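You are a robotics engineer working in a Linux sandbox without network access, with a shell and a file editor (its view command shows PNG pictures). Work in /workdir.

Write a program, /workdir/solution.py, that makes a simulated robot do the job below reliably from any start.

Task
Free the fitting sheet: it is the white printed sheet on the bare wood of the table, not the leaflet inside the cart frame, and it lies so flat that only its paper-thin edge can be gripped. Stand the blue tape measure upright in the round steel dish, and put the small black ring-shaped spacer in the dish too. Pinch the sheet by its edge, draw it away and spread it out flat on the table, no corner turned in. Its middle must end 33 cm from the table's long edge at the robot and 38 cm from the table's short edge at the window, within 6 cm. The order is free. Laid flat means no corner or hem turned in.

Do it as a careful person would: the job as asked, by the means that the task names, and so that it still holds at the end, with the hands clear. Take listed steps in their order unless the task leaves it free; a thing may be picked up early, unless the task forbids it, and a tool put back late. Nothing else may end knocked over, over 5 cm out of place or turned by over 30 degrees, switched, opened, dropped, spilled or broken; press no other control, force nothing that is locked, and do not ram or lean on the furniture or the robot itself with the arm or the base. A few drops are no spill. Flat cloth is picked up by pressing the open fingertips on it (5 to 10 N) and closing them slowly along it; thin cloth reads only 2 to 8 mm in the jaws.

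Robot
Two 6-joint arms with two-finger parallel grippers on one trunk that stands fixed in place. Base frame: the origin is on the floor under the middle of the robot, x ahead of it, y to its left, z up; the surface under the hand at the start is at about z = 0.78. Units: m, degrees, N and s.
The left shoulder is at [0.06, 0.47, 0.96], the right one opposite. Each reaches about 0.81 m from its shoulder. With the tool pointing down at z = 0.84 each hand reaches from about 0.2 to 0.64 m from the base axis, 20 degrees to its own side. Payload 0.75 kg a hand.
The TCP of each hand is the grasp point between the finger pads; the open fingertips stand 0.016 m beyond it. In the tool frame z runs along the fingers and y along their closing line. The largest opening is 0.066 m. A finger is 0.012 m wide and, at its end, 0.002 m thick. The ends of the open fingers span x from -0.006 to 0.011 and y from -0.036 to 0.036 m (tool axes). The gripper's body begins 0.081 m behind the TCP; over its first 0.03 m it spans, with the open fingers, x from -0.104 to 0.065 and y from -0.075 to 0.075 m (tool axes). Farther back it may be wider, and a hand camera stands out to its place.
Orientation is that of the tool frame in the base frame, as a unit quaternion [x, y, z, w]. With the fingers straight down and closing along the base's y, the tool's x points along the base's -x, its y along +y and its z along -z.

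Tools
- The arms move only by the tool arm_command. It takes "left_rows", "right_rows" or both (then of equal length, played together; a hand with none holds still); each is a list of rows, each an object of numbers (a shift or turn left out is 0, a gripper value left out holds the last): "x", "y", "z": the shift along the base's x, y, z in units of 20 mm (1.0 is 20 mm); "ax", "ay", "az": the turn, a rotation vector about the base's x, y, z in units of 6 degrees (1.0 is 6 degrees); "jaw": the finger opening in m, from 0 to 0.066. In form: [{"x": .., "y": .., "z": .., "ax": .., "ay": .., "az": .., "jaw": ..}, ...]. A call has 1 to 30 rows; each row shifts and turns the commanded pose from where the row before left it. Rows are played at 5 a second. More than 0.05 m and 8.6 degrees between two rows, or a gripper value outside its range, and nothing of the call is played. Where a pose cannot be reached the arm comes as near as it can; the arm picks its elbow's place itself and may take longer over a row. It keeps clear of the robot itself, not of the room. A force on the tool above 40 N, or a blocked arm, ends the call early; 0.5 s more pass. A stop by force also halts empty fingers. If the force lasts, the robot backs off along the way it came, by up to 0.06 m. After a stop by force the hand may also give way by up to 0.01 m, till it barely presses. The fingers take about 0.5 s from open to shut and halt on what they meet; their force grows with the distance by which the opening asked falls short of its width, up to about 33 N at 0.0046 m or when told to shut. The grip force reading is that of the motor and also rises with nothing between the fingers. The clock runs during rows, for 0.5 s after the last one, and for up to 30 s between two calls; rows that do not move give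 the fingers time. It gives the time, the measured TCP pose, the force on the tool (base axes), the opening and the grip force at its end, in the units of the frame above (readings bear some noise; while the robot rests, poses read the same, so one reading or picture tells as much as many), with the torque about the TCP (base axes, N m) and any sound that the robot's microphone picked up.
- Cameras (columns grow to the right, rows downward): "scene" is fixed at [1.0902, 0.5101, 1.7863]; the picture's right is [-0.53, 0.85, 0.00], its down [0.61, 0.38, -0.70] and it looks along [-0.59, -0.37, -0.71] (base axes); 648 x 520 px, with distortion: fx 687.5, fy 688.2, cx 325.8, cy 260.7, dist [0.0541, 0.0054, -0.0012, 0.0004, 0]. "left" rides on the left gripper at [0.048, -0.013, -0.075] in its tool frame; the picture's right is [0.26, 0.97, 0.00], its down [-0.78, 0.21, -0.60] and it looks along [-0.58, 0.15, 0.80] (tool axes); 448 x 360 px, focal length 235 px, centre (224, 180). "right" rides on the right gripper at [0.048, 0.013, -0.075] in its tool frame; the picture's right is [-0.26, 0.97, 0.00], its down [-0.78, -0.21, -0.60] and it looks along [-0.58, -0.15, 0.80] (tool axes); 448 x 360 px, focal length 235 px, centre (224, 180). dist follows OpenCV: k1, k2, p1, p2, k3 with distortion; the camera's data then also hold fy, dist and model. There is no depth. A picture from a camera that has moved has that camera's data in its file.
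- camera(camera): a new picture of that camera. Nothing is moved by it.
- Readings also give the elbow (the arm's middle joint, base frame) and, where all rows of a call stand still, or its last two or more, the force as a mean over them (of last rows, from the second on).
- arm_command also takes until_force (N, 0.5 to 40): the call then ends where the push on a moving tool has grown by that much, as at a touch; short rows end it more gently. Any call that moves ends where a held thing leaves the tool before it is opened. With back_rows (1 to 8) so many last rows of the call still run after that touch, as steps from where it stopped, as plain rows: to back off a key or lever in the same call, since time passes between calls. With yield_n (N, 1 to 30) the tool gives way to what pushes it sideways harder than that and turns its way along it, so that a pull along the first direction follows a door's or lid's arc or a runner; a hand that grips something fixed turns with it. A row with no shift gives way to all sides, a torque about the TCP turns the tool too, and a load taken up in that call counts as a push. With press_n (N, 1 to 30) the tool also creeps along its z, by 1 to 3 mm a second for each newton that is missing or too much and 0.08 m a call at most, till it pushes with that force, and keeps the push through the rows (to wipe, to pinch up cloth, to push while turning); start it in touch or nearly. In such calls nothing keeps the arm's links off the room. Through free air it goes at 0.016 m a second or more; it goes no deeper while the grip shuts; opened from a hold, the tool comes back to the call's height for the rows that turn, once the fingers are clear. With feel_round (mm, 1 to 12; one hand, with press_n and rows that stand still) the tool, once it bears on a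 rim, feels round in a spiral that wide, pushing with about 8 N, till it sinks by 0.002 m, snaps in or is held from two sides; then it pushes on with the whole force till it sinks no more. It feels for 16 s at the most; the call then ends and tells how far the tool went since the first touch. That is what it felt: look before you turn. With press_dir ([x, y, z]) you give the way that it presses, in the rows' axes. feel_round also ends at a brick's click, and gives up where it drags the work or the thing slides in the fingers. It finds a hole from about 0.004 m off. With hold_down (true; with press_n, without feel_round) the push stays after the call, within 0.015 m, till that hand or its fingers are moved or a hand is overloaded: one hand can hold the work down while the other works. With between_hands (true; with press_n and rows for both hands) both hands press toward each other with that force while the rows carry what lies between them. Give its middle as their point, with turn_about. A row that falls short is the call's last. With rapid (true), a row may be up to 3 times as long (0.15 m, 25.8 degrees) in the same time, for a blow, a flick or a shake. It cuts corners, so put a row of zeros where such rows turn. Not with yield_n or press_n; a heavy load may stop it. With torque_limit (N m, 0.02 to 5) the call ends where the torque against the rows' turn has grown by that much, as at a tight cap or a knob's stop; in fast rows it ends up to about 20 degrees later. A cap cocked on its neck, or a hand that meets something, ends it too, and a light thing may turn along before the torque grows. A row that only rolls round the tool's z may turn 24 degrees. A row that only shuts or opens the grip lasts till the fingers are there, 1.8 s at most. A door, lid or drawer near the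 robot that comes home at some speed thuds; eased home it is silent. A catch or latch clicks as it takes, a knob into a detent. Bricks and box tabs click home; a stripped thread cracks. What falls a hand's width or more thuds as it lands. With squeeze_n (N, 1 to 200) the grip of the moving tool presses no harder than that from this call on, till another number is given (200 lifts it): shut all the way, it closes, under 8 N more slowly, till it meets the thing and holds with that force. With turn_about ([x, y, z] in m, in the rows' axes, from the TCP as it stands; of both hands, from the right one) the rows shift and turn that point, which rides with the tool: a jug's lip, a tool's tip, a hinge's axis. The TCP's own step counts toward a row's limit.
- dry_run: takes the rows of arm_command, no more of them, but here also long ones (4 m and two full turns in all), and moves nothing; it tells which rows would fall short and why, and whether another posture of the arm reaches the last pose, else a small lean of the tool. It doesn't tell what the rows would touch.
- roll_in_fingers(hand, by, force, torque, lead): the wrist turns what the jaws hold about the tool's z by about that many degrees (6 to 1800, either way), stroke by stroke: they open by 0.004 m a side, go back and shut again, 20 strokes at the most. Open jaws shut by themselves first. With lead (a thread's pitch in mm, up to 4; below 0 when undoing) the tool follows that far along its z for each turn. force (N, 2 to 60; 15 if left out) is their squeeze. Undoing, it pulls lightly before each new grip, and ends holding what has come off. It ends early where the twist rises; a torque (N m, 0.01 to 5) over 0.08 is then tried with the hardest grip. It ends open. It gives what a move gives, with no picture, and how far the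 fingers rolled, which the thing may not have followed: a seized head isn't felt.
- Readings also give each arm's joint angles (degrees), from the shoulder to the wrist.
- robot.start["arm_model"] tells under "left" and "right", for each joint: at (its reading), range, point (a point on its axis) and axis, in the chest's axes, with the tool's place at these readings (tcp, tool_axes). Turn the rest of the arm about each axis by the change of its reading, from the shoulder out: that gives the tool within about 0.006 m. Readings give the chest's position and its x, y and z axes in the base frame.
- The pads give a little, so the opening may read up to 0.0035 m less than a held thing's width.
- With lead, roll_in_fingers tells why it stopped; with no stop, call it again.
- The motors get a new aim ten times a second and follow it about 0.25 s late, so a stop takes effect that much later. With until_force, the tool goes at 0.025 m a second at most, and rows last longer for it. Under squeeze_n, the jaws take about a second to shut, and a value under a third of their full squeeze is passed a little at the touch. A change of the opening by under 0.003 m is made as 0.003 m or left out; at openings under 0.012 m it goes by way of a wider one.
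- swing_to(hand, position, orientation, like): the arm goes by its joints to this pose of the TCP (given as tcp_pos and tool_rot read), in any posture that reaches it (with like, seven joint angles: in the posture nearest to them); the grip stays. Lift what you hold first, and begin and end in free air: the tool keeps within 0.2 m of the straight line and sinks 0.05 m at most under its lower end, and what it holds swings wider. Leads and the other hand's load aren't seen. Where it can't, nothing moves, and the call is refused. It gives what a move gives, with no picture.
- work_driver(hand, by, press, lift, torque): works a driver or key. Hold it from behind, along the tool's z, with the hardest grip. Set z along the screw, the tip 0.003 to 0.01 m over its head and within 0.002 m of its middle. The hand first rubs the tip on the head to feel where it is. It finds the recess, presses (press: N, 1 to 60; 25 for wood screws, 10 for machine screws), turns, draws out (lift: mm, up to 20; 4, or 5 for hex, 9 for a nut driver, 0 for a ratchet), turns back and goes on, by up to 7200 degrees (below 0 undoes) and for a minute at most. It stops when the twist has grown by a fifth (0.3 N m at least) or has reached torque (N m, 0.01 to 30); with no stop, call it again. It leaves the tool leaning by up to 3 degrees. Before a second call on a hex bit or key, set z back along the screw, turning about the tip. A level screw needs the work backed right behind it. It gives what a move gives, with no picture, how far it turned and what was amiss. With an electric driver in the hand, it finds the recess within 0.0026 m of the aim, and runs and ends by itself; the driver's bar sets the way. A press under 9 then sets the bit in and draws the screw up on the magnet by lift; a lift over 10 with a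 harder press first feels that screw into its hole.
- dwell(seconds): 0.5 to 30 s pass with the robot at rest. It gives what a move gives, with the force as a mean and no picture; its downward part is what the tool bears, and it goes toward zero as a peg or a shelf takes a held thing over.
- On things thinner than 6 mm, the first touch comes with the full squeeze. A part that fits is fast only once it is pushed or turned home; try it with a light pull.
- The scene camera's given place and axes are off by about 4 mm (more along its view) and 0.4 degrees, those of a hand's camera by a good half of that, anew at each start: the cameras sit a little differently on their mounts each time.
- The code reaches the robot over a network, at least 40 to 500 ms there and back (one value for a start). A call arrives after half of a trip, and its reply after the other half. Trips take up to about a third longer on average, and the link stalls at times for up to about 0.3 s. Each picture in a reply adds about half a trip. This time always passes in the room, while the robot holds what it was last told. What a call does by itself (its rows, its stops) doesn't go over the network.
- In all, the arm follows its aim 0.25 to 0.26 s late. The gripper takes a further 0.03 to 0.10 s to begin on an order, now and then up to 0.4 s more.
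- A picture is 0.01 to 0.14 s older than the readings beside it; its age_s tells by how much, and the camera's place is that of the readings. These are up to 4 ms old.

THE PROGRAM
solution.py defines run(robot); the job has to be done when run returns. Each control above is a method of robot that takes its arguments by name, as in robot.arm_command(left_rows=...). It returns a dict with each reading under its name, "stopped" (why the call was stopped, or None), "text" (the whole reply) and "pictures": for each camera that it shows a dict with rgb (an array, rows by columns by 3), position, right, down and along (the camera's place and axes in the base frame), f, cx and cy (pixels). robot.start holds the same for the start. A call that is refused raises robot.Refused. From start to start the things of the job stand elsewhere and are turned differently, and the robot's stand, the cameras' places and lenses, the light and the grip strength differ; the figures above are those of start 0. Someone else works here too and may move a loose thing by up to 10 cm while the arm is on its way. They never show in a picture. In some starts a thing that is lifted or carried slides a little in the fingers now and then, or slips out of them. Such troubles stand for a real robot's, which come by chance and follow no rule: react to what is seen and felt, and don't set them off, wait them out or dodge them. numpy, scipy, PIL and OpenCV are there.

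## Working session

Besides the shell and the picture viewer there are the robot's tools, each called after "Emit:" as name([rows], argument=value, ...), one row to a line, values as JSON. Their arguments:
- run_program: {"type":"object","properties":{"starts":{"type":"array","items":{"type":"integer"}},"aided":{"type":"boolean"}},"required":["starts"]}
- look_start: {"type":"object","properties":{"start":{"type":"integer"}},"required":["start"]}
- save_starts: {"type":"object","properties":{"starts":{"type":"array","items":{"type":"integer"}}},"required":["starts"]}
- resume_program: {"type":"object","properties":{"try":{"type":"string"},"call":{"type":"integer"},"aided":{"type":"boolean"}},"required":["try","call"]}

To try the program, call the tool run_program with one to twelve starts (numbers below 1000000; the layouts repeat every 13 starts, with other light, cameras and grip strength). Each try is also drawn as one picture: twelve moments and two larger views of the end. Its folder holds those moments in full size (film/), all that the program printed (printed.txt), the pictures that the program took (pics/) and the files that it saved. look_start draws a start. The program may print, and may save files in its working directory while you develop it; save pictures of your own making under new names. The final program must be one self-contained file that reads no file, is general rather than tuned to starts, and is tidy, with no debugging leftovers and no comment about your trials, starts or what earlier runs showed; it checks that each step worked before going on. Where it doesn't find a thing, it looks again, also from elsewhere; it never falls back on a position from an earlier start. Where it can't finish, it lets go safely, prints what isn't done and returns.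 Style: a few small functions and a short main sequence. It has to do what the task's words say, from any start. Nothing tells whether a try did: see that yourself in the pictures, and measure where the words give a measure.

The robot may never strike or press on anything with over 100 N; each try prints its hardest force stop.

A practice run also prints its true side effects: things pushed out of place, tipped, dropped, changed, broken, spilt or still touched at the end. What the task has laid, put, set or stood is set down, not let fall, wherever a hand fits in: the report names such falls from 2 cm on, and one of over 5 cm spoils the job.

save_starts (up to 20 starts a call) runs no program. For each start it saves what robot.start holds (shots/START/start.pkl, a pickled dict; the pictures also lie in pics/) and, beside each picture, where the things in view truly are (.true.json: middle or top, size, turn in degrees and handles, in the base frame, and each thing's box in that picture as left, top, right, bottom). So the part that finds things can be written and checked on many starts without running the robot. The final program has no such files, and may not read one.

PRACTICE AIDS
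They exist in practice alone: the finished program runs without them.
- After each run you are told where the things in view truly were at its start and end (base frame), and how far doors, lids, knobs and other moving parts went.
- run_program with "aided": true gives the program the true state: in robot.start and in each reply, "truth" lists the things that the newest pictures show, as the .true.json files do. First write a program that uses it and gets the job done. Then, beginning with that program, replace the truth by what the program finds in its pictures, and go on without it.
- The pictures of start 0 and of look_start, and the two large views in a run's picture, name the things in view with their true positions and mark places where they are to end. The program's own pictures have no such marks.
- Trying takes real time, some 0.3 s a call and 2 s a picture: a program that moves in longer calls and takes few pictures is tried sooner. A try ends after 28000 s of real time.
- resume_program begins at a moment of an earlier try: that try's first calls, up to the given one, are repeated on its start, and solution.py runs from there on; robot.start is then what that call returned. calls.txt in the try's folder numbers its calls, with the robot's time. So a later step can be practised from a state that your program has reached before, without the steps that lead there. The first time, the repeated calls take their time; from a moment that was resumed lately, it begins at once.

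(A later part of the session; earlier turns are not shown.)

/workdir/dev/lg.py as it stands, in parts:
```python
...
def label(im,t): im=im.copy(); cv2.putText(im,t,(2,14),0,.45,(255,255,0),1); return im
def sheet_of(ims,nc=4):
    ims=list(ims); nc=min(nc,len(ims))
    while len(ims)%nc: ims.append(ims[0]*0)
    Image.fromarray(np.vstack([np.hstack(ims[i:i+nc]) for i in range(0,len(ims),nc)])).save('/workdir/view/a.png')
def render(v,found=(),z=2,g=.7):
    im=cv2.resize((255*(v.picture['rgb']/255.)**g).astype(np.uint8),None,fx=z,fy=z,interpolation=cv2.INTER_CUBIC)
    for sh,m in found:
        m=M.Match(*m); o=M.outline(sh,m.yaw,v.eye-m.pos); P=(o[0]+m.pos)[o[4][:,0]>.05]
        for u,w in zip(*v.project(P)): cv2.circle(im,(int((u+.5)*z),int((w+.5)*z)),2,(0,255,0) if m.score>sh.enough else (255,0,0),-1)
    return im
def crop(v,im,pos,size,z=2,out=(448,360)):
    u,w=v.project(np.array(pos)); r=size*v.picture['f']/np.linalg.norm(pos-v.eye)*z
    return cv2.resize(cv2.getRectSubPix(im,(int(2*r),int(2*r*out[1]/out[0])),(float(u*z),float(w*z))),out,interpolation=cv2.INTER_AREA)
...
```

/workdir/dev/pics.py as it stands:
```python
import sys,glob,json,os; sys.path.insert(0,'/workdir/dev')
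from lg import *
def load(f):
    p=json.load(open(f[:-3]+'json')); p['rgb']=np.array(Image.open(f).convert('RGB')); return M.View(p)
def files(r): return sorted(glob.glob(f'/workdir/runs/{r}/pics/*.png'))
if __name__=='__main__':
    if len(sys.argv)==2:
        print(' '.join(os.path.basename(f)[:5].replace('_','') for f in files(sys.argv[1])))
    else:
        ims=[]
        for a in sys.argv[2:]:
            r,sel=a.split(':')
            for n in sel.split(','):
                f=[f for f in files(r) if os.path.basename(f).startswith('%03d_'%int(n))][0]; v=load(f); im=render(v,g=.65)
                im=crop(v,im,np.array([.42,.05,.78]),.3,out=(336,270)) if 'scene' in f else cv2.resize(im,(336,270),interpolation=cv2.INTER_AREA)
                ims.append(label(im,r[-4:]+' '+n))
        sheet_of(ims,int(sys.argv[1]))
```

View /workdir/view/a.png

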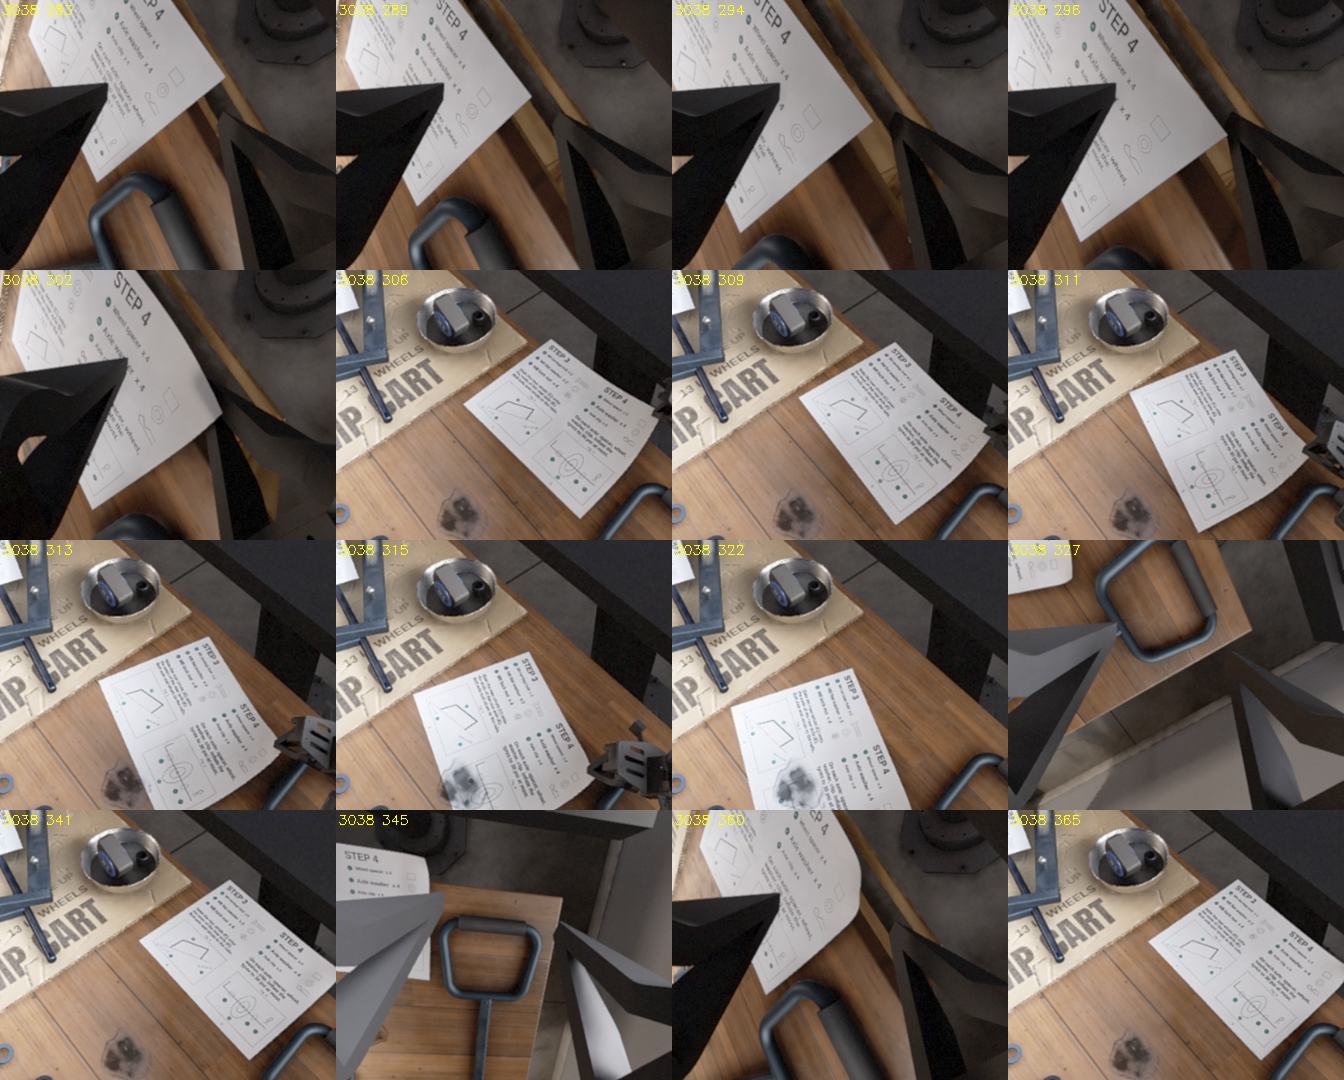

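```bash
cd /workdir && cat dev/lg.py | head -80; cat dev/t58.py; cat dev/t59.py; sed -n 296,325p runs/107_start3038/calls.txt | cut -c1-220
```

```text
import sys,pickle,importlib; sys.path.insert(0,'/workdir/dev')
import numpy as np, cv2
from PIL import Image
import main as M
def shapes():
    S={k:v for k,v in vars(M).items() if isinstance(v,M.Shape)}
    for t in [v for v in vars(M).values() if isinstance(v,M.Thing)]: S[t.name]=t.far; S[t.name+'@close']=t.close; S[t.name+'@dish']=t.in_dish
    return S
def log(run): return pickle.load(open(f'/workdir/runs/{run}/log.pkl','rb'))
def view(e): return M.View(e['picture'],e['hiding'])
def label(im,t): im=im.copy(); cv2.putText(im,t,(2,14),0,.45,(255,255,0),1); return im
def sheet_of(ims,nc=4):
    ims=list(ims); nc=min(nc,len(ims))
    while len(ims)%nc: ims.append(ims[0]*0)
    Image.fromarray(np.vstack([np.hstack(ims[i:i+nc]) for i in range(0,len(ims),nc)])).save('/workdir/view/a.png')
def render(v,found=(),z=2,g=.7):
    im=cv2.resize((255*(v.picture['rgb']/255.)**g).astype(np.uint8),None,fx=z,fy=z,interpolation=cv2.INTER_CUBIC)
    for sh,m in found:
        m=M.Match(*m); o=M.outline(sh,m.yaw,v.eye-m.pos); P=(o[0]+m.pos)[o[4][:,0]>.05]
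        for u,w in zip(*v.project(P)): cv2.circle(im,(int((u+.5)*z),int((w+.5)*z)),2,(0,255,0) if m.score>sh.enough else (255,0,0),-1)
    return im
def crop(v,im,pos,size,z=2,out=(448,360)):
    u,w=v.project(np.array(pos)); r=size*v.picture['f']/np.linalg.norm(pos-v.eye)*z
    return cv2.resize(cv2.getRectSubPix(im,(int(2*r),int(2*r*out[1]/out[0])),(float(u*z),float(w*z))),out,interpolation=cv2.INTER_AREA)
def tile(L,i,tag='',zoom=None,draw=True,out=(448,360)):
    S=shapes(); e=L['views'][i]; v=view(e); F=[(S[n],m) for k,n,m,*_ in L['finds'] if k==i and n in S]
    im=render(v,F if draw else ())
    if zoom and F: im=crop(v,im,F[-1][1][0],zoom,out=out)
    elif 'dist' in e['picture']: im=crop(v,im,np.array([.47,.08,.78]),.38,out=out)
    else: im=cv2.resize(im,out,interpolation=cv2.INTER_AREA)
    return label(im,f"{tag}{i} c{e['call']} "+' '.join('%.2f'%m[2] for _,m in F))
def sheetline(e):
    t=e['truth'].get('wheel fitting sheet'); C=np.array(t['own_corners'])
    return 'c %.3f %.3f yaw %.0f'%(*t['centre'][:2],M.bearing(C[0]-C[3])),((C[:,2]-.78)*1000).round().astype(int).tolist(),'top %.0f'%((t['top_z']-.78)*1000),'C2',C[2,:2].tolist(),np.round(e['rd']['left_tcp_pos'],3).tolist(),e['rd']['left_grip_width']
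if __name__=='__main__':
    ims=[]
    for a in sys.argv[1:]:
        run,sel=a.split(':',1); L=log(run)
        for i in np.atleast_1d(eval('np.r_[%s]'%sel)): ims.append(tile(L,int(i)%len(L['views']),run.replace('_start','/')+' '))
    sheet_of(ims,4 if len(ims)!=6 else 3)
import sys,glob,json; sys.path.insert(0,'/workdir/dev')
from lg import *
ims=[]
for r in sys.argv[1:]:
    F=sorted(glob.glob(f'runs/{r}/pics/*_scene.png'))[-10:-4]
    for f in F:
        p=json.load(open(f[:-3]+'json')); p['rgb']=np.array(Image.open(f).convert('RGB')); v=M.View(p)
        ms=[M.best_match(v,M.SHEET,M.grid(np.array([.47,.2,.78]),np.array([.16,.08]),.012),np.arange(-30,31,5.))]
        print(f[-28:],ms[0].pos[:2].round(3),round(ms[0].yaw),round(ms[0].score,2))
        ims.append(label(crop(v,render(v,[(M.SHEET,ms[0])],g=.8),np.array([.47,.2,.78]),.3,out=(320,300)),f[-13:-10]))
sheet_of(ims,6)
import sys; sys.path.insert(0,'/workdir/dev')
from lg import *
for r in sys.argv[1:]:
    L=log(r); print(r)
    for c in L['calls']:
        if {'pinch_corner','draw_sheet','let_sheet_go'}&set(c['by']) and c['k']=='arm_command':
            t=c['truth']['wheel fitting sheet']; C=np.array(t['own_corners']); rd=c['rd']
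            a=(M.Rotation.from_quat(rd['left_tool_rot'])*M.DOWN.inv()).as_euler('ZYX',degrees=True)*[1,-1,1]
            print(c['n'],[b for b in c['by'] if b in('pinch_corner','draw_sheet','let_sheet_go')][0][:4],(np.array(rd['left_tcp_pos'])*1000).round().astype(int).tolist(),a.round().astype(int).tolist(),rd['left_grip_width'],rd['left_grasp_force'],'c',t['centre'][:2],'yaw %.0f'%M.bearing(C[0]-C[3]),(C[2]*1000).round().astype(int).tolist(),((C[:,2]-.78)*1000).round().astype(int).tolist())
296 400.9 s arm_command
297 402.4 s arm_command
298 403.3 s arm_command
299 406.0 s arm_command
300 408.6 s arm_command
301 414.9 s arm_command
302 417.4 s arm_command
303 418.5 s arm_command
304 419.4 s arm_command
305 420.9 s arm_command
306 422.8 s arm_command
307 422.9 s camera
308 425.0 s arm_command
309 427.7 s arm_command
310 428.6 s arm_command
311 428.8 s camera
312 430.1 s arm_command
313 432.4 s arm_command
314 433.8 s arm_command
315 434.7 s arm_command
316 437.4 s arm_command
317 440.1 s arm_command
318 442.8 s arm_command
319 445.5 s arm_command
320 446.8 s arm_command
321 447.9 s arm_command
322 449.8 s arm_command
323 450.7 s arm_command
324 451.6 s arm_command
325 451.7 s camera
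```

```bash
cd /workdir && cat > dev/t60.py <<'E'
import sys,glob,json,os; sys.path.insert(0,'/workdir/dev')
from pics import *
ims=[]
size=float(sys.argv[2]); pos=np.array(eval(sys.argv[3]))
for a in sys.argv[4:]:
    r,sel=a.split(':')
    for n in sel.split(','):
        f=[f for f in files(r) if os.path.basename(f).startswith('%03d_'%int(n))][0]; v=load(f); im=render(v,g=.65,z=3)
        im=crop(v,im,pos,size,z=3,out=(448,360)) if 'scene' in f else cv2.resize(im,(448,360),interpolation=cv2.INTER_AREA)
        ims.append(label(im,r[-4:]+' '+n))
sheet_of(ims,int(sys.argv[1]))
E
python3 dev/t60.py 3 .13 "[.36,.26,.80]" 107_start3038:302,306,309,311,313,315,322,327,360
```

```text
(no output)
```

View /workdir/view/a.png

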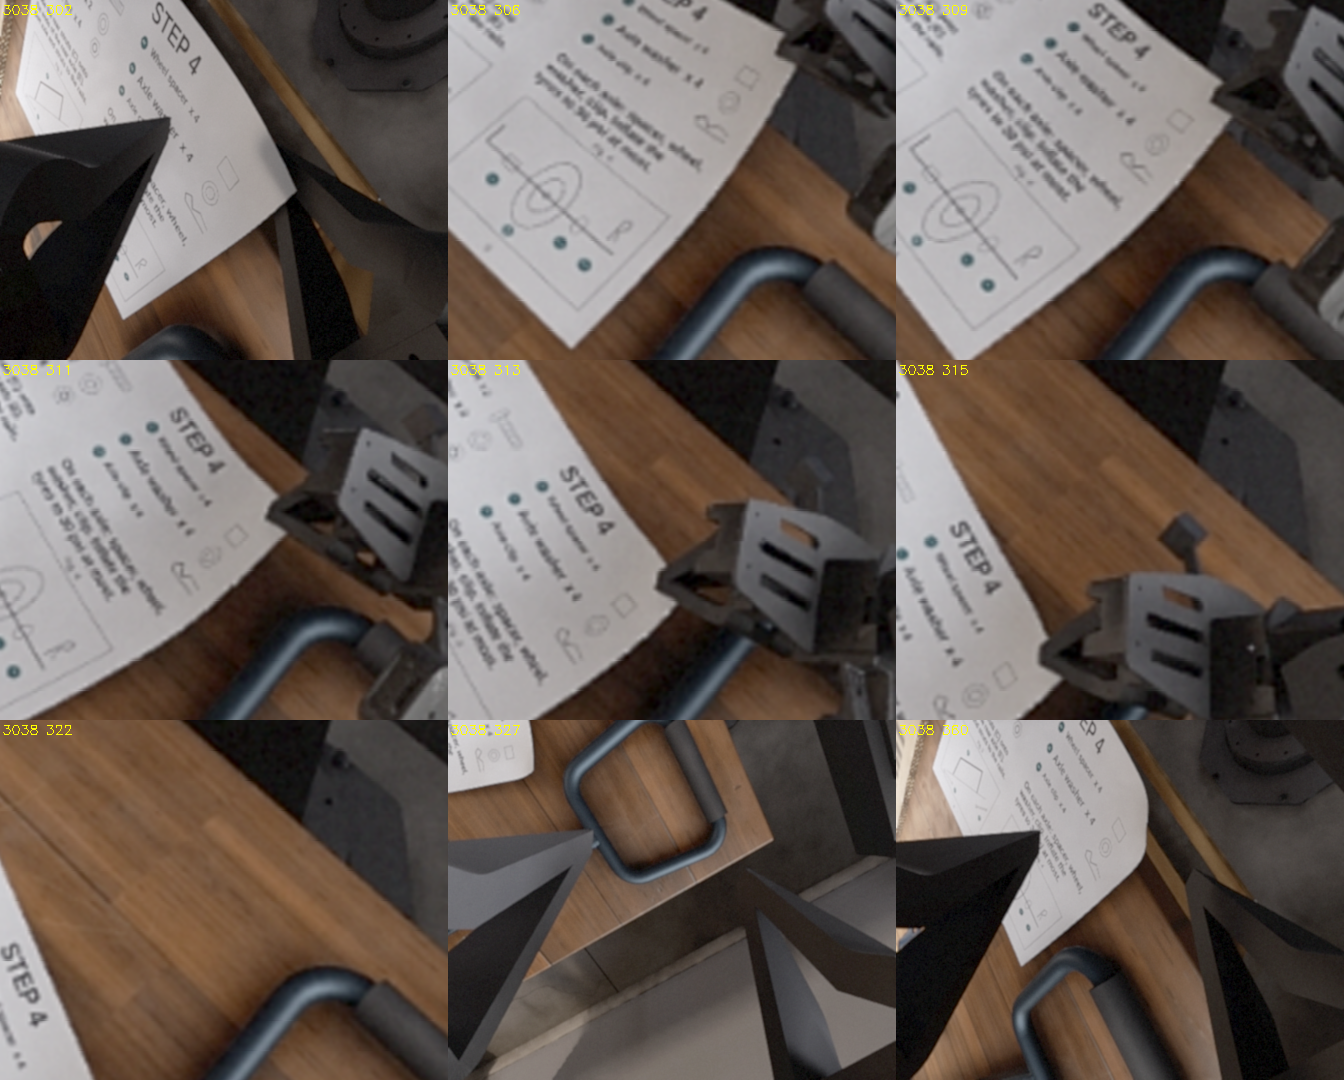

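```bash
cd /workdir && python3 dev/t59.py 108_start3038 108_start3036 108_start3040; cat dev/r4.py; cat dev/suffix.py
```

```text
108_start3038
241 pinc [250, 252, 792] [23, -13, -39] 0.0657 0.0 c [0.356, 0.146] yaw 4 [238, 280, 778] [0, 0, -2, 0]
242 pinc [251, 253, 796] [23, -13, -39] 0.0657 0.1 c [0.356, 0.146] yaw 4 [238, 280, 782] [0, 0, 2, 0]
243 pinc [254, 253, 797] [23, -12, -40] 0.0657 0.0 c [0.356, 0.146] yaw 4 [238, 280, 785] [0, 0, 5, 0]
244 pinc [257, 251, 799] [23, -12, -41] 0.0657 0.0 c [0.356, 0.146] yaw 4 [239, 279, 789] [0, 0, 9, 0]
245 pinc [256, 252, 808] [23, -12, -40] 0.0452 0.0 c [0.356, 0.146] yaw 4 [242, 277, 807] [0, 0, 27, 0]
247 pinc [257, 254, 824] [23, -12, -41] 0.0284 0.0 c [0.36, 0.14] yaw 3 [251, 268, 821] [0, 0, 41, 0]
248 pinc [260, 256, 834] [23, -12, -40] 0.0135 0.0 c [0.36, 0.139] yaw 3 [258, 263, 837] [0, 1, 57, 0]
249 pinc [260, 256, 838] [23, -12, -41] 0.0013 32.8 c [0.362, 0.137] yaw 3 [261, 260, 844] [0, 1, 64, 0]
251 draw [284, 269, 836] [20, -11, -47] 0.0013 33.1 c [0.372, 0.138] yaw -5 [286, 274, 842] [0, 2, 62, 0]
252 draw [282, 271, 828] [20, -12, -46] 0.0013 32.7 c [0.372, 0.138] yaw -4 [285, 276, 834] [0, 1, 54, 0]
254 draw [331, 276, 828] [24, -12, -46] 0.0013 33.3 c [0.398, 0.134] yaw -15 [336, 282, 834] [0, 3, 54, 0]
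256 draw [382, 279, 828] [31, -12, -46] 0.0013 32.4 c [0.451, 0.139] yaw -15 [386, 287, 834] [0, 9, 54, 0]
258 draw [436, 284, 825] [40, -12, -46] 0.0013 32.5 c [0.503, 0.141] yaw -16 [442, 293, 829] [0, 5, 49, 0]
260 draw [490, 288, 828] [48, -12, -46] 0.0013 33.4 c [0.547, 0.141] yaw -21 [498, 299, 829] [0, 5, 49, 0]
261 let_ [490, 287, 827] [48, -12, -46] 0.0455 0.1 c [0.547, 0.141] yaw -20 [494, 311, 780] [0, 0, 0, 0]
262 let_ [465, 310, 832] [48, -13, -45] 0.0455 0.0 c [0.547, 0.141] yaw -20 [494, 311, 780] [0, 0, 0, 0]
263 let_ [465, 311, 842] [48, -12, -46] 0.0455 0.1 c [0.547, 0.141] yaw -20 [494, 311, 780] [0, 0, 0, 0]
350 pinc [252, 253, 791] [22, -13, -39] 0.0657 0.0 c [0.353, 0.144] yaw 2 [241, 283, 779] [0, 0, -1, -1]
351 pinc [255, 252, 795] [21, -12, -40] 0.0657 0.1 c [0.353, 0.144] yaw 2 [241, 283, 785] [0, 0, 5, -1]
352 pinc [259, 251, 798] [22, -12, -40] 0.0657 0.0 c [0.353, 0.144] yaw 2 [241, 282, 789] [0, 0, 9, -1]
353 pinc [258, 250, 800] [21, -12, -41] 0.0657 0.2 c [0.353, 0.144] yaw 2 [242, 282, 792] [0, 0, 12, -1]
354 pinc [257, 251, 807] [21, -12, -41] 0.0449 0.0 c [0.353, 0.144] yaw 2 [245, 279, 808] [0, 0, 28, -1]
356 pinc [258, 254, 822] [20, -12, -40] 0.0277 0.1 c [0.355, 0.139] yaw 2 [251, 270, 823] [0, 1, 43, 0]
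357 pinc [259, 254, 834] [21, -13, -40] 0.0139 0.0 c [0.356, 0.139] yaw 2 [258, 264, 839] [0, 1, 59, 0]
358 pinc [261, 255, 837] [20, -12, -41] 0.0017 32.8 c [0.355, 0.138] yaw 1 [262, 261, 846] [0, 3, 66, 0]
360 draw [285, 265, 836] [19, -11, -47] 0.0017 32.7 c [0.372, 0.138] yaw -6 [286, 273, 845] [0, 11, 65, -1]
361 draw [284, 267, 829] [19, -12, -46] 0.0017 33.1 c [0.372, 0.139] yaw -6 [285, 275, 837] [0, 5, 57, 0]
363 draw [331, 272, 827] [23, -12, -46] 0.0017 32.8 c [0.423, 0.147] yaw -4 [332, 280, 836] [0, 11, 56, 0]
365 draw [379, 273, 828] [27, -12, -46] 0.0017 33.0 c [0.48, 0.156] yaw 0 [379, 281, 838] [0, 10, 58, 0]
367 draw [428, 274, 827] [27, -12, -46] 0.0017 32.7 c [0.528, 0.155] yaw -1 [428, 282, 837] [0, 10, 57, 0]
369 draw [475, 273, 827] [26, -12, -46] 0.0017 33.8 c [0.573, 0.153] yaw -1 [475, 280, 837] [0, 10, 57, 0]
370 let_ [474, 273, 826] [26, -12, -46] 0.0455 0.1 c [0.572, 0.153] yaw -0 [471, 291, 814] [0, 0, 34, 0]
371 let_ [462, 304, 830] [27, -13, -45] 0.0455 0.1 c [0.572, 0.153] yaw -0 [465, 296, 780] [0, 0, 0, 0]
372 let_ [458, 304, 840] [26, -12, -46] 0.0455 0.1 c [0.572, 0.153] yaw -0 [465, 296, 780] [0, 0, 0, 0]
108_start3036
193 pinc [247, 260, 787] [18, -13, -40] 0.0661 0.1 c [0.354, 0.141] yaw 2 [243, 280, 779] [0, 0, -1, -1]
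194 pinc [249, 260, 790] [18, -12, -40] 0.0661 0.1 c [0.354, 0.141] yaw 2 [243, 280, 779] [0, 0, -1, -1]
195 pinc [253, 260, 793] [18, -12, -40] 0.0661 0.0 c [0.355, 0.141] yaw 1 [243, 280, 784] [0, 0, 4, -1]
196 pinc [252, 259, 793] [18, -11, -41] 0.0661 0.1 c [0.355, 0.141] yaw 1 [243, 280, 785] [0, 0, 5, -1]
197 pinc [251, 259, 799] [18, -12, -40] 0.0451 0.0 c [0.355, 0.141] yaw 2 [246, 278, 801] [0, 0, 21, -1]
199 pinc [252, 260, 815] [17, -12, -40] 0.028 0.0 c [0.355, 0.14] yaw 1 [251, 272, 820] [0, 0, 40, 0]
200 pinc [255, 261, 826] [18, -12, -40] 0.0136 0.1 c [0.356, 0.139] yaw 1 [258, 267, 836] [0, 1, 56, 0]
201 pinc [258, 262, 831] [17, -12, -40] 0.0014 20.2 c [0.352, 0.137] yaw -1 [262, 264, 845] [0, 3, 65, 0]
203 draw [280, 265, 833] [19, -11, -47] 0.0014 20.8 c [0.375, 0.137] yaw -5 [287, 269, 848] [0, 10, 68, 0]
204 draw [281, 266, 830] [19, -11, -46] 0.0014 21.0 c [0.376, 0.137] yaw -4 [287, 269, 844] [0, 7, 64, 0]
206 draw [329, 268, 827] [21, -12, -46] 0.0014 20.9 c [0.427, 0.141] yaw -3 [335, 272, 841] [0, 9, 61, 0]
208 draw [374, 266, 828] [25, -12, -46] 0.0014 20.5 c [0.478, 0.144] yaw 0 [379, 269, 842] [0, 9, 62, 0]
210 draw [424, 267, 826] [25, -12, -46] 0.0014 20.6 c [0.527, 0.145] yaw -0 [428, 271, 841] [0, 8, 61, 0]
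212 draw [473, 267, 828] [24, -12, -46] 0.0014 20.9 c [0.571, 0.144] yaw -2 [476, 272, 843] [0, 8, 63, 0]
213 let_ [474, 268, 828] [24, -12, -46] 0.0444 0.0 c [0.571, 0.144] yaw -1 [474, 282, 820] [0, 0, 40, 0]
214 let_ [461, 300, 831] [24, -13, -46] 0.0444 0.1 c [0.571, 0.145] yaw -1 [466, 289, 780] [0, 0, 0, 0]
215 let_ [461, 300, 843] [24, -12, -46] 0.0444 0.0 c [0.571, 0.145] yaw -1 [466, 289, 780] [0, 0, 0, 0]
108_start3040
232 pinc [284, 268, 804] [33, -12, -39] 0.0659 0.1 c [0.352, 0.157] yaw -0 [245, 299, 781] [0, 0, 1, -1]
233 pinc [286, 270, 806] [33, -12, -39] 0.0659 0.1 c [0.352, 0.157] yaw -0 [245, 299, 782] [0, 0, 2, -1]
234 pinc [291, 269, 811] [34, -11, -40] 0.0659 0.0 c [0.352, 0.157] yaw -0 [245, 299, 790] [0, 0, 10, -1]
235 pinc [288, 267, 811] [33, -11, -40] 0.0659 0.0 c [0.352, 0.156] yaw -0 [245, 298, 790] [0, 0, 10, -1]
236 pinc [285, 269, 817] [33, -12, -40] 0.0446 0.0 c [0.352, 0.156] yaw -0 [248, 296, 805] [0, 0, 25, -1]
238 pinc [286, 271, 832] [33, -13, -39] 0.0277 0.0 c [0.357, 0.146] yaw 0 [254, 282, 815] [0, 0, 35, 0]
239 pinc [288, 271, 843] [33, -13, -39] 0.014 0.2 c [0.358, 0.145] yaw 0 [261, 276, 832] [0, 1, 52, 0]
240 pinc [291, 272, 848] [33, -12, -40] 0.0014 32.8 c [0.358, 0.143] yaw -1 [265, 272, 840] [0, 1, 60, 0]
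242 draw [319, 281, 838] [34, -11, -47] 0.0014 32.5 c [0.37, 0.14] yaw -8 [286, 279, 827] [0, 9, 47, -1]
243 draw [313, 284, 828] [35, -12, -46] 0.0014 32.8 c [0.372, 0.144] yaw -3 [280, 282, 817] [0, 8, 37, 0]
245 draw [356, 293, 826] [37, -13, -46] 0.0014 33.2 c [0.415, 0.152] yaw -5 [324, 291, 815] [0, 6, 35, 0]
246 draw [362, 295, 826] [37, -13, -45] 0.0014 32.6 c [0.422, 0.155] yaw -5 [331, 293, 816] [0, 5, 36, 0]
248 draw [408, 295, 829] [41, -12, -46] 0.0014 33.0 c [0.48, 0.162] yaw 0 [377, 291, 819] [0, 6, 39, 0]
250 draw [453, 298, 827] [41, -12, -46] 0.0014 32.8 c [0.531, 0.167] yaw 2 [425, 294, 817] [0, 6, 37, 0]
252 draw [497, 296, 827] [40, -12, -46] 0.0014 33.1 c [0.577, 0.164] yaw 2 [471, 292, 818] [0, 5, 38, 0]
253 let_ [499, 294, 829] [40, -12, -46] 0.0446 0.1 c [0.577, 0.164] yaw 2 [466, 299, 800] [0, 0, 20, 0]
254 let_ [479, 318, 836] [40, -13, -46] 0.0446 0.0 c [0.577, 0.164] yaw 2 [464, 301, 780] [0, 0, 0, 0]
255 let_ [475, 324, 840] [40, -13, -45] 0.045 0.1 c [0.577, 0.164] yaw 2 [464, 301, 780] [0, 0, 0, 0]

_ft = feel_table
def feel_table(arm, sheet):
    l = _ft(arm, sheet); print('level %.1f' % ((l - TABLE) * 1000), end=' '); return l
_op = off_pad_middle
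def off_pad_middle(arm):
    o = _op(arm); print('%d:%.0f' % (arm.width * 1000, o * 1000), end=' '); return o
def _test(robot):
    job = Job(robot)
    job.sheet = job.find(SHEET, np.array([0.47, 0.15, TABLE]), np.array([0.17, 0.25]), swing=30)
    job.corner = near_corner(job.sheet) + [0.02, 0.24, 0]
    print(lay_sheet(job))


# ---- development logging ----
import pickle as _pk, sys as _sys
_L = dict(views=[], finds=[], events=[], calls=[]); _S = {'truth': {}, 'robot': None, 'rd': {}}
_NAMES = {id(v): k for k, v in list(globals().items()) if isinstance(v, Shape)}
for _t in [v for v in list(globals().values()) if isinstance(v, Thing)]:
    _NAMES[id(_t.far)] = _t.name; _NAMES[id(_t.close)] = _t.name + '@close'; _NAMES[id(_t.in_dish)] = _t.name + '@dish'
class _Robot:
    def __init__(s, r): s._r = r
    def __getattr__(s, k):
        f = getattr(s._r, k)
        if k in ('start', 'Refused'): return f
        def g(**a):
            r = f(**a); _S['n'] = _S.get('n', 0) + 1
            for t in r.get('truth') or []: _S['truth'][t['name']] = t
            _S['rd'].update({q: v for q, v in r.items() if q.startswith(('left', 'right', 'time'))})
            _L['calls'].append(dict(n=_S['n'], k=k, rd=dict(_S['rd']), truth={q: _S['truth'].get(q) for q in ('tape measure', 'wheel spacer', 'wheel fitting sheet', 'steel parts dish')}, rows=a, by=[_sys._getframe(i).f_code.co_name for i in range(1, 5)]))
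            if r.get('stopped'): _ev('STOP', r['stopped'][:150], *[r[q] for q in r if q.endswith(('contact_force','torque','tcp_pos')) and q.split('_')[0]+'_rows' in a])
            return r
        return g
def _ev(*a): _L['events'].append((_S.get('n', 0), _S['rd'].get('time', 0), *a))
_vi = View.__init__
def _view(s, picture, hiding=()):
    _vi(s, picture, hiding); s.index = len(_L['views'])
    _L['views'].append(dict(picture=picture, hiding=list(hiding), truth=dict(_S['truth']), rd=dict(_S['rd']), call=_S.get('n', 0), by=_sys._getframe(2).f_code.co_name))
View.__init__ = _view
_bm = best_match
def best_match(view, shape, places, yaws):
    m = _bm(view, shape, places, yaws); name = _NAMES.get(id(shape), '?')
    _L['finds'].append((view.index, name, tuple(m), places.mean(0)))
    _ev('see', view.index, name, np.round(m.pos[:3 if shape.slack else 2], 3).tolist(), round(float(m.yaw)), round(float(m.score), 2), '' if m.score > shape.enough else 'NO')
    return m
def _trace(name):
    f = globals()[name]
    def g(*a, **k):
        _ev('>' + name, *[x.side if isinstance(x, Arm) else x.name for x in a if isinstance(x, (Arm, Thing))])
        r = f(*a, **k); arm = next((x for x in a if isinstance(x, Arm)), None)
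        _ev('<' + name, np.round(r, 3).tolist() if isinstance(r, np.ndarray) else bool(r) if r is not None else None, *([np.round(arm.pos, 3).tolist(), arm.width] if arm else []))
        return r
    globals()[name] = g
for _n in 'stow hover grasp set_down pass_on put_in_dish seen_in_dish survey scoop_corner slide_sheet pinch_corner draw_sheet lies_flat bring_to_edge reseat_tape drift_at_dish'.split():
    if _n in globals(): _trace(_n)
_run = run
def run(robot):
    try: (globals().get('_test') or _run)(_Robot(robot))
    finally:
        _pk.dump(_L, open('log.pkl', 'wb'))
        open('events.txt', 'w').write('\n'.join('%d %.0f ' % e[:2] + ' '.join(map(str, e[2:])) for e in _L['events']) + '\n')
        print(' '.join(e[2][1:4] + {True: '+', False: '-', None: ''}.get(e[3] if not isinstance(e[3], list) else True) for e in _L['events'] if e[2][0] == '<'), 'stops', sum(e[2] == 'STOP' for e in _L['events']))
```

```bash
cd /workdir && python3 dev/pics.py 107_start3036 | fold -w 200; python3 dev/pics.py 107_start3032 | fold -w 200;  python3 dev/pics.py 107_start3040 | fold -w 200
```

```text
000l 000r 000s 004s 005s 006s 007s 011r 012s 014s 015s 016s 022r 029r 031r 033r 037s 044s 062r 068r 069s 071s 072s 078l 084l 087l 091l 116s 117s 122r 129r 132r 135r 138s 143s 163r 165r 167r 169s 173l 
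188s 192l 209l 213l 216l 219l 224l 228s 231s 233s 235s 237s 244s 245s 249l 264s 268l 281s 285l 299s 303l 318l 322l 325l 327l 335l 339s 342s 344s 346s 348s 355s 356s 360l 374s 378l 391s 395l 409s 413l 
429l 433l 437l 440l 445l 449s 452s 454s 456s 458s 465s 466s 470l 486s 490l 503s 507l 520s 524l 538l 544l 548l 554l 562l 566s 569s 571s 573s 575s 582s 583s 584s 585s 586s
000l 000r 000s 004s 005s 006s 007s 013r 014s 016s 017s 018s 024r 031r 033r 036r 039s 046s 065r 072r 073s 075s 076s 081l 088l 092l 094l 121s 122s 127r 131r 134r 138s 143s 164r 166r 168r 170s 174l 189s 
193l 208l 211l 215l 217l 225l 229s 232s 234s 236s 238s 245s 246s 250l 265s 269l 282s 286l 300s 304l 317l 321l 325l 327l 335l 339s 342s 344s 346s 348s 355s 356s 357s 358s 359s
000l 000r 000s 004s 005s 006s 007s 011r 012s 014s 015s 016s 024r 028r 032r 035r 039s 048s 069r 074r 075s 077s 078s 084l 091l 094l 096l 110s 111s 117l 121s 126l 136l 139s 147l 150s 156l 161s 169l 172s 
179l 183s 188l 193s 198l 205l 209s 214l 218r 221r 223r 228s
```

```bash
cd /workdir && python3 dev/pics.py 6 107_start3036:224,228,231,233,237,244,335,339,342,344,348,355,445,449,452,454,458,465,562,566,569,571,575,582 107_start3032:225,229,232,234,238,245
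```

```text
(no output)
```

View /workdir/view/a.png

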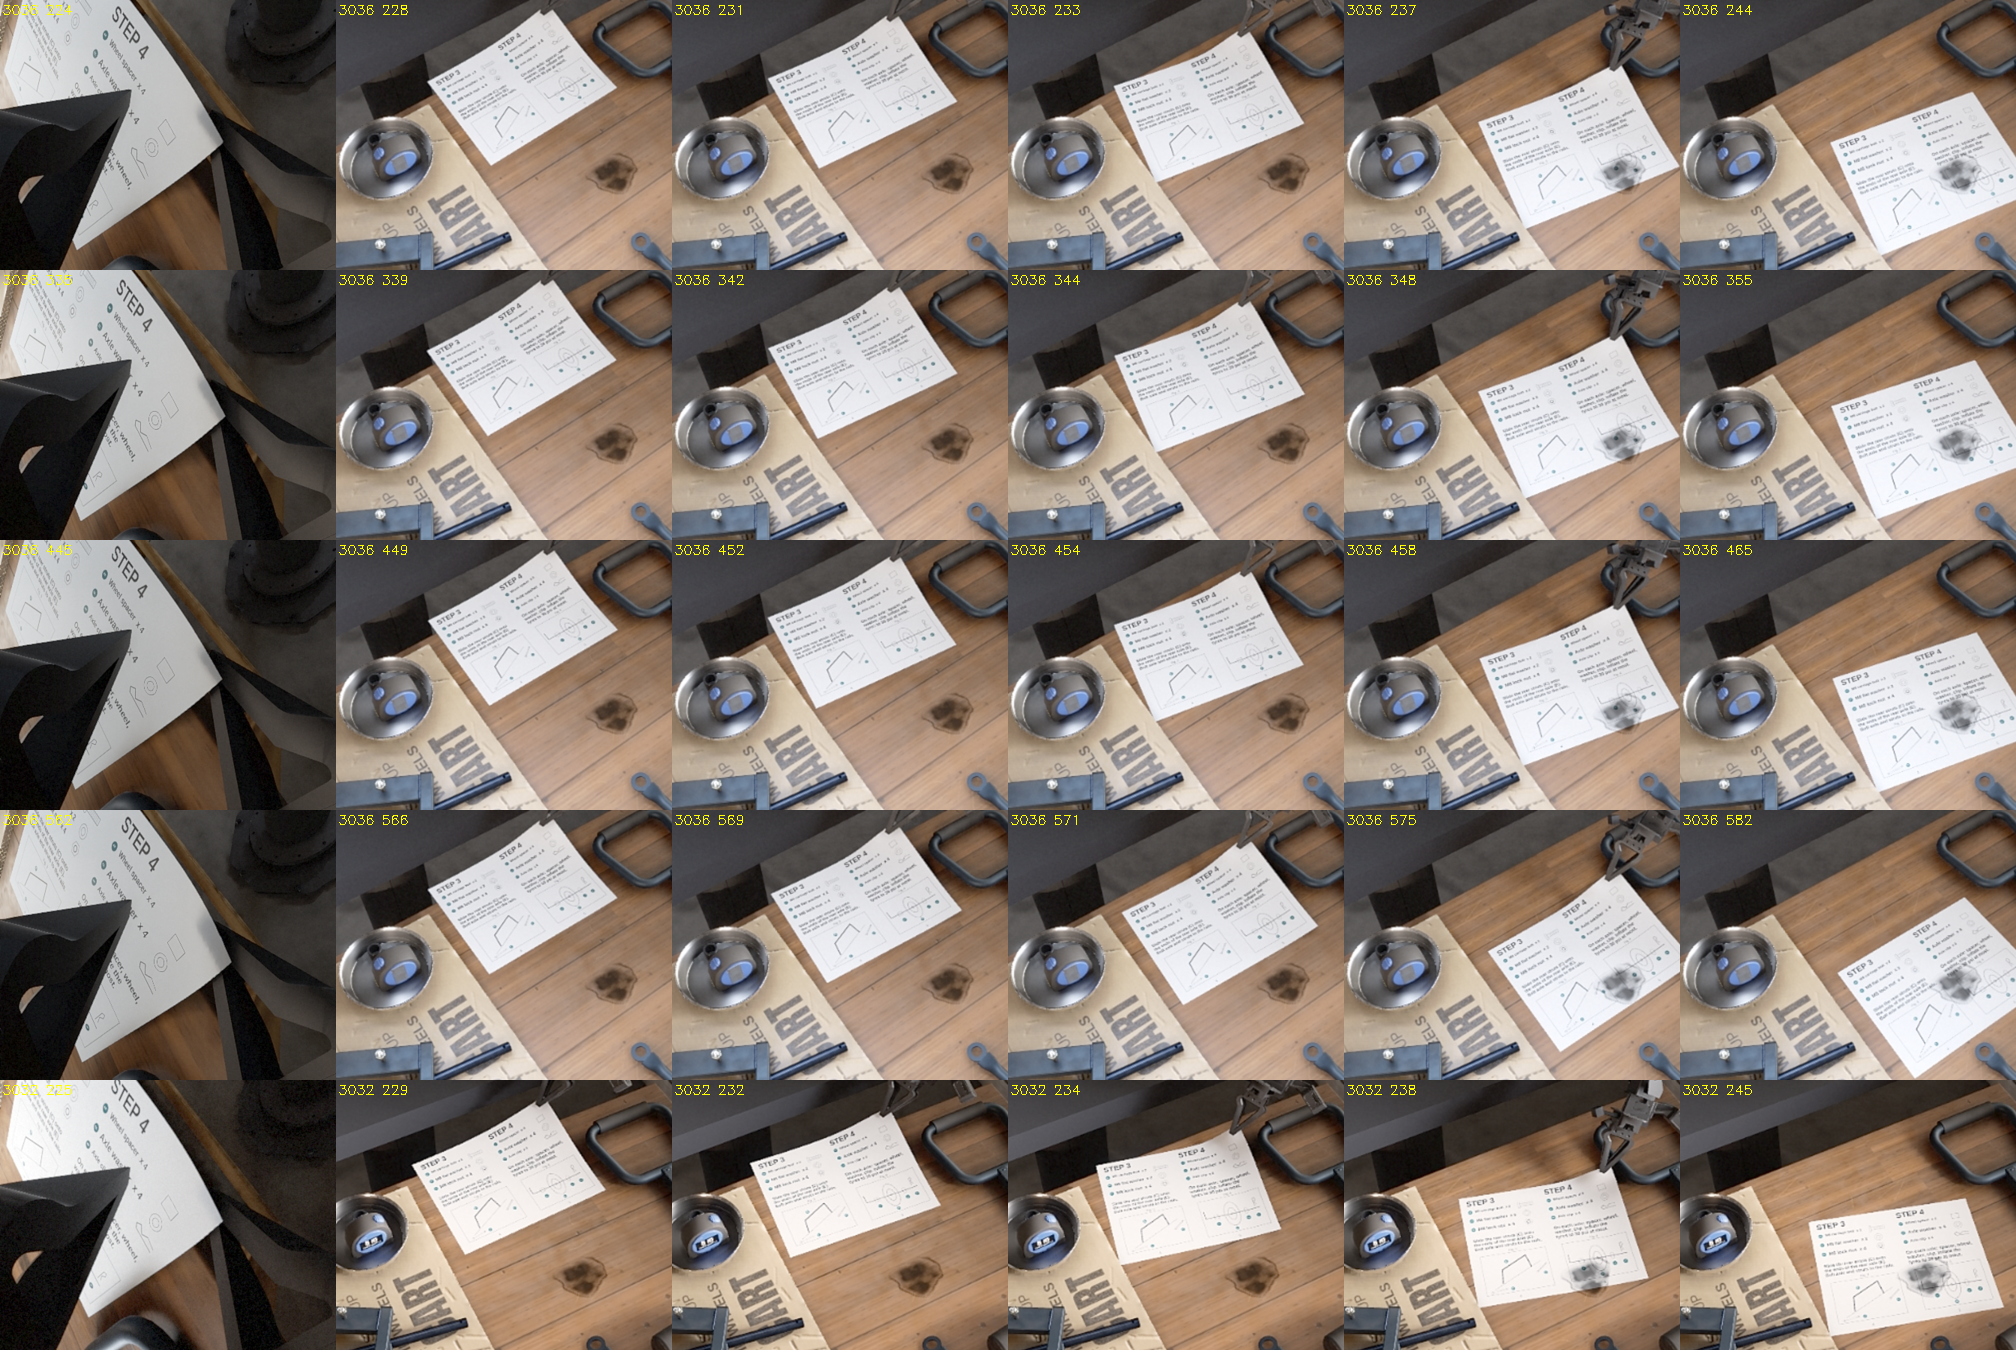

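```bash
cd /workdir && ls runs | tail -60 | tr '\n' ' '; cat runs/107_start3036/pics/224_left.json; echo; ls runs/107_start3036; cat dev/pv2.py
```

```text
087_start3003 087_start3004 087_start3005 087_start3006 087_start3007 087_start49 088_start3001 089_start3005 090_start3007 091_start3002 092_start3001 093_start3005 094_start3007 095_start3002 096_start3001 097_start3001 098_start3001 099_start3005 100_start3002 101_start3007 102_start3007 103_start3001 104_start3002 105_start3008 105_start3009 105_start3010 105_start3011 105_start3012 105_start3013 105_start3014 105_start3015 105_start3016 105_start3017 106_start3018 106_start3019 106_start3020 106_start3021 106_start3022 106_start3023 106_start3024 106_start3025 106_start3026 106_start3027 106_start3028 106_start3029 107_start3030 107_start3031 107_start3032 107_start3033 107_start3034 107_start3035 107_start3036 107_start3037 107_start3038 107_start3039 107_start3040 107_start3041 108_start3036 108_start3038 108_start3040 {"position": [0.2094, 0.2888, 0.8729], "right": [-0.5869, 0.5989, -0.5448], "down": [0.6272, 0.7618, 0.1618], "along": [0.5119, -0.2468, -0.8228], "f": 235.2, "cx": 224.0, "cy": 180.0, "age_s": 0.088}
calls.txt
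film
film.png
pics
printed.txt
solution.py
import sys; sys.path.insert(0,'/workdir/dev')
from lg import *
from t46 import on_pad
ims=[]
for a in sys.argv[1:]:
    r,k=a.split(':'); L=log(r)
    S=[e[0] for e in L['events'] if e[2]=='>scoop_corner']; E=[e[0] for e in L['events'] if e[2]=='<pinch_corner']
    s=S[int(k)]; e=min(x for x in E if x>s); seen=set(); V=[]
    for i,v in enumerate(L['views']):
        if s<v['call']<=e and v['call'] not in seen: seen.add(v['call']); V.append(v)
    V=V[1:7]
    for v in V:
        vw=M.View(v['picture']); im=render(vw,g=.45); rd=v['rd']; q=M.Rotation.from_quat(rd['left_tool_rot']); w=rd['left_grip_width']
        for x,z in ((.005,.016),(.005,.006),(.005,-.004),(.005,-.014),(-.001,.016),(.011,.016),(-.001,-.004),(.011,-.004)):
            u,vv=vw.project(np.array(rd['left_tcp_pos'])+q.apply([x,w/2,z])); cv2.circle(im,(int(2*u),int(2*vv)),2,(0,255,0),-1)
        c=np.array(v['truth']['wheel fitting sheet']['own_corners'])[2] if v['truth'] else np.zeros(3)
        ims.append(label(im[130:430,380:680],f"{on_pad(v)} C{(c*1000).round().astype(int).tolist()}"))
        print(a,v['call'],np.round(rd['left_tcp_pos'],3),c,v['truth'].get('wheel fitting sheet',{}).get('centre'))
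    ims+=[ims[0]*0]*(6-len(V))
sheet_of(ims,6)
```

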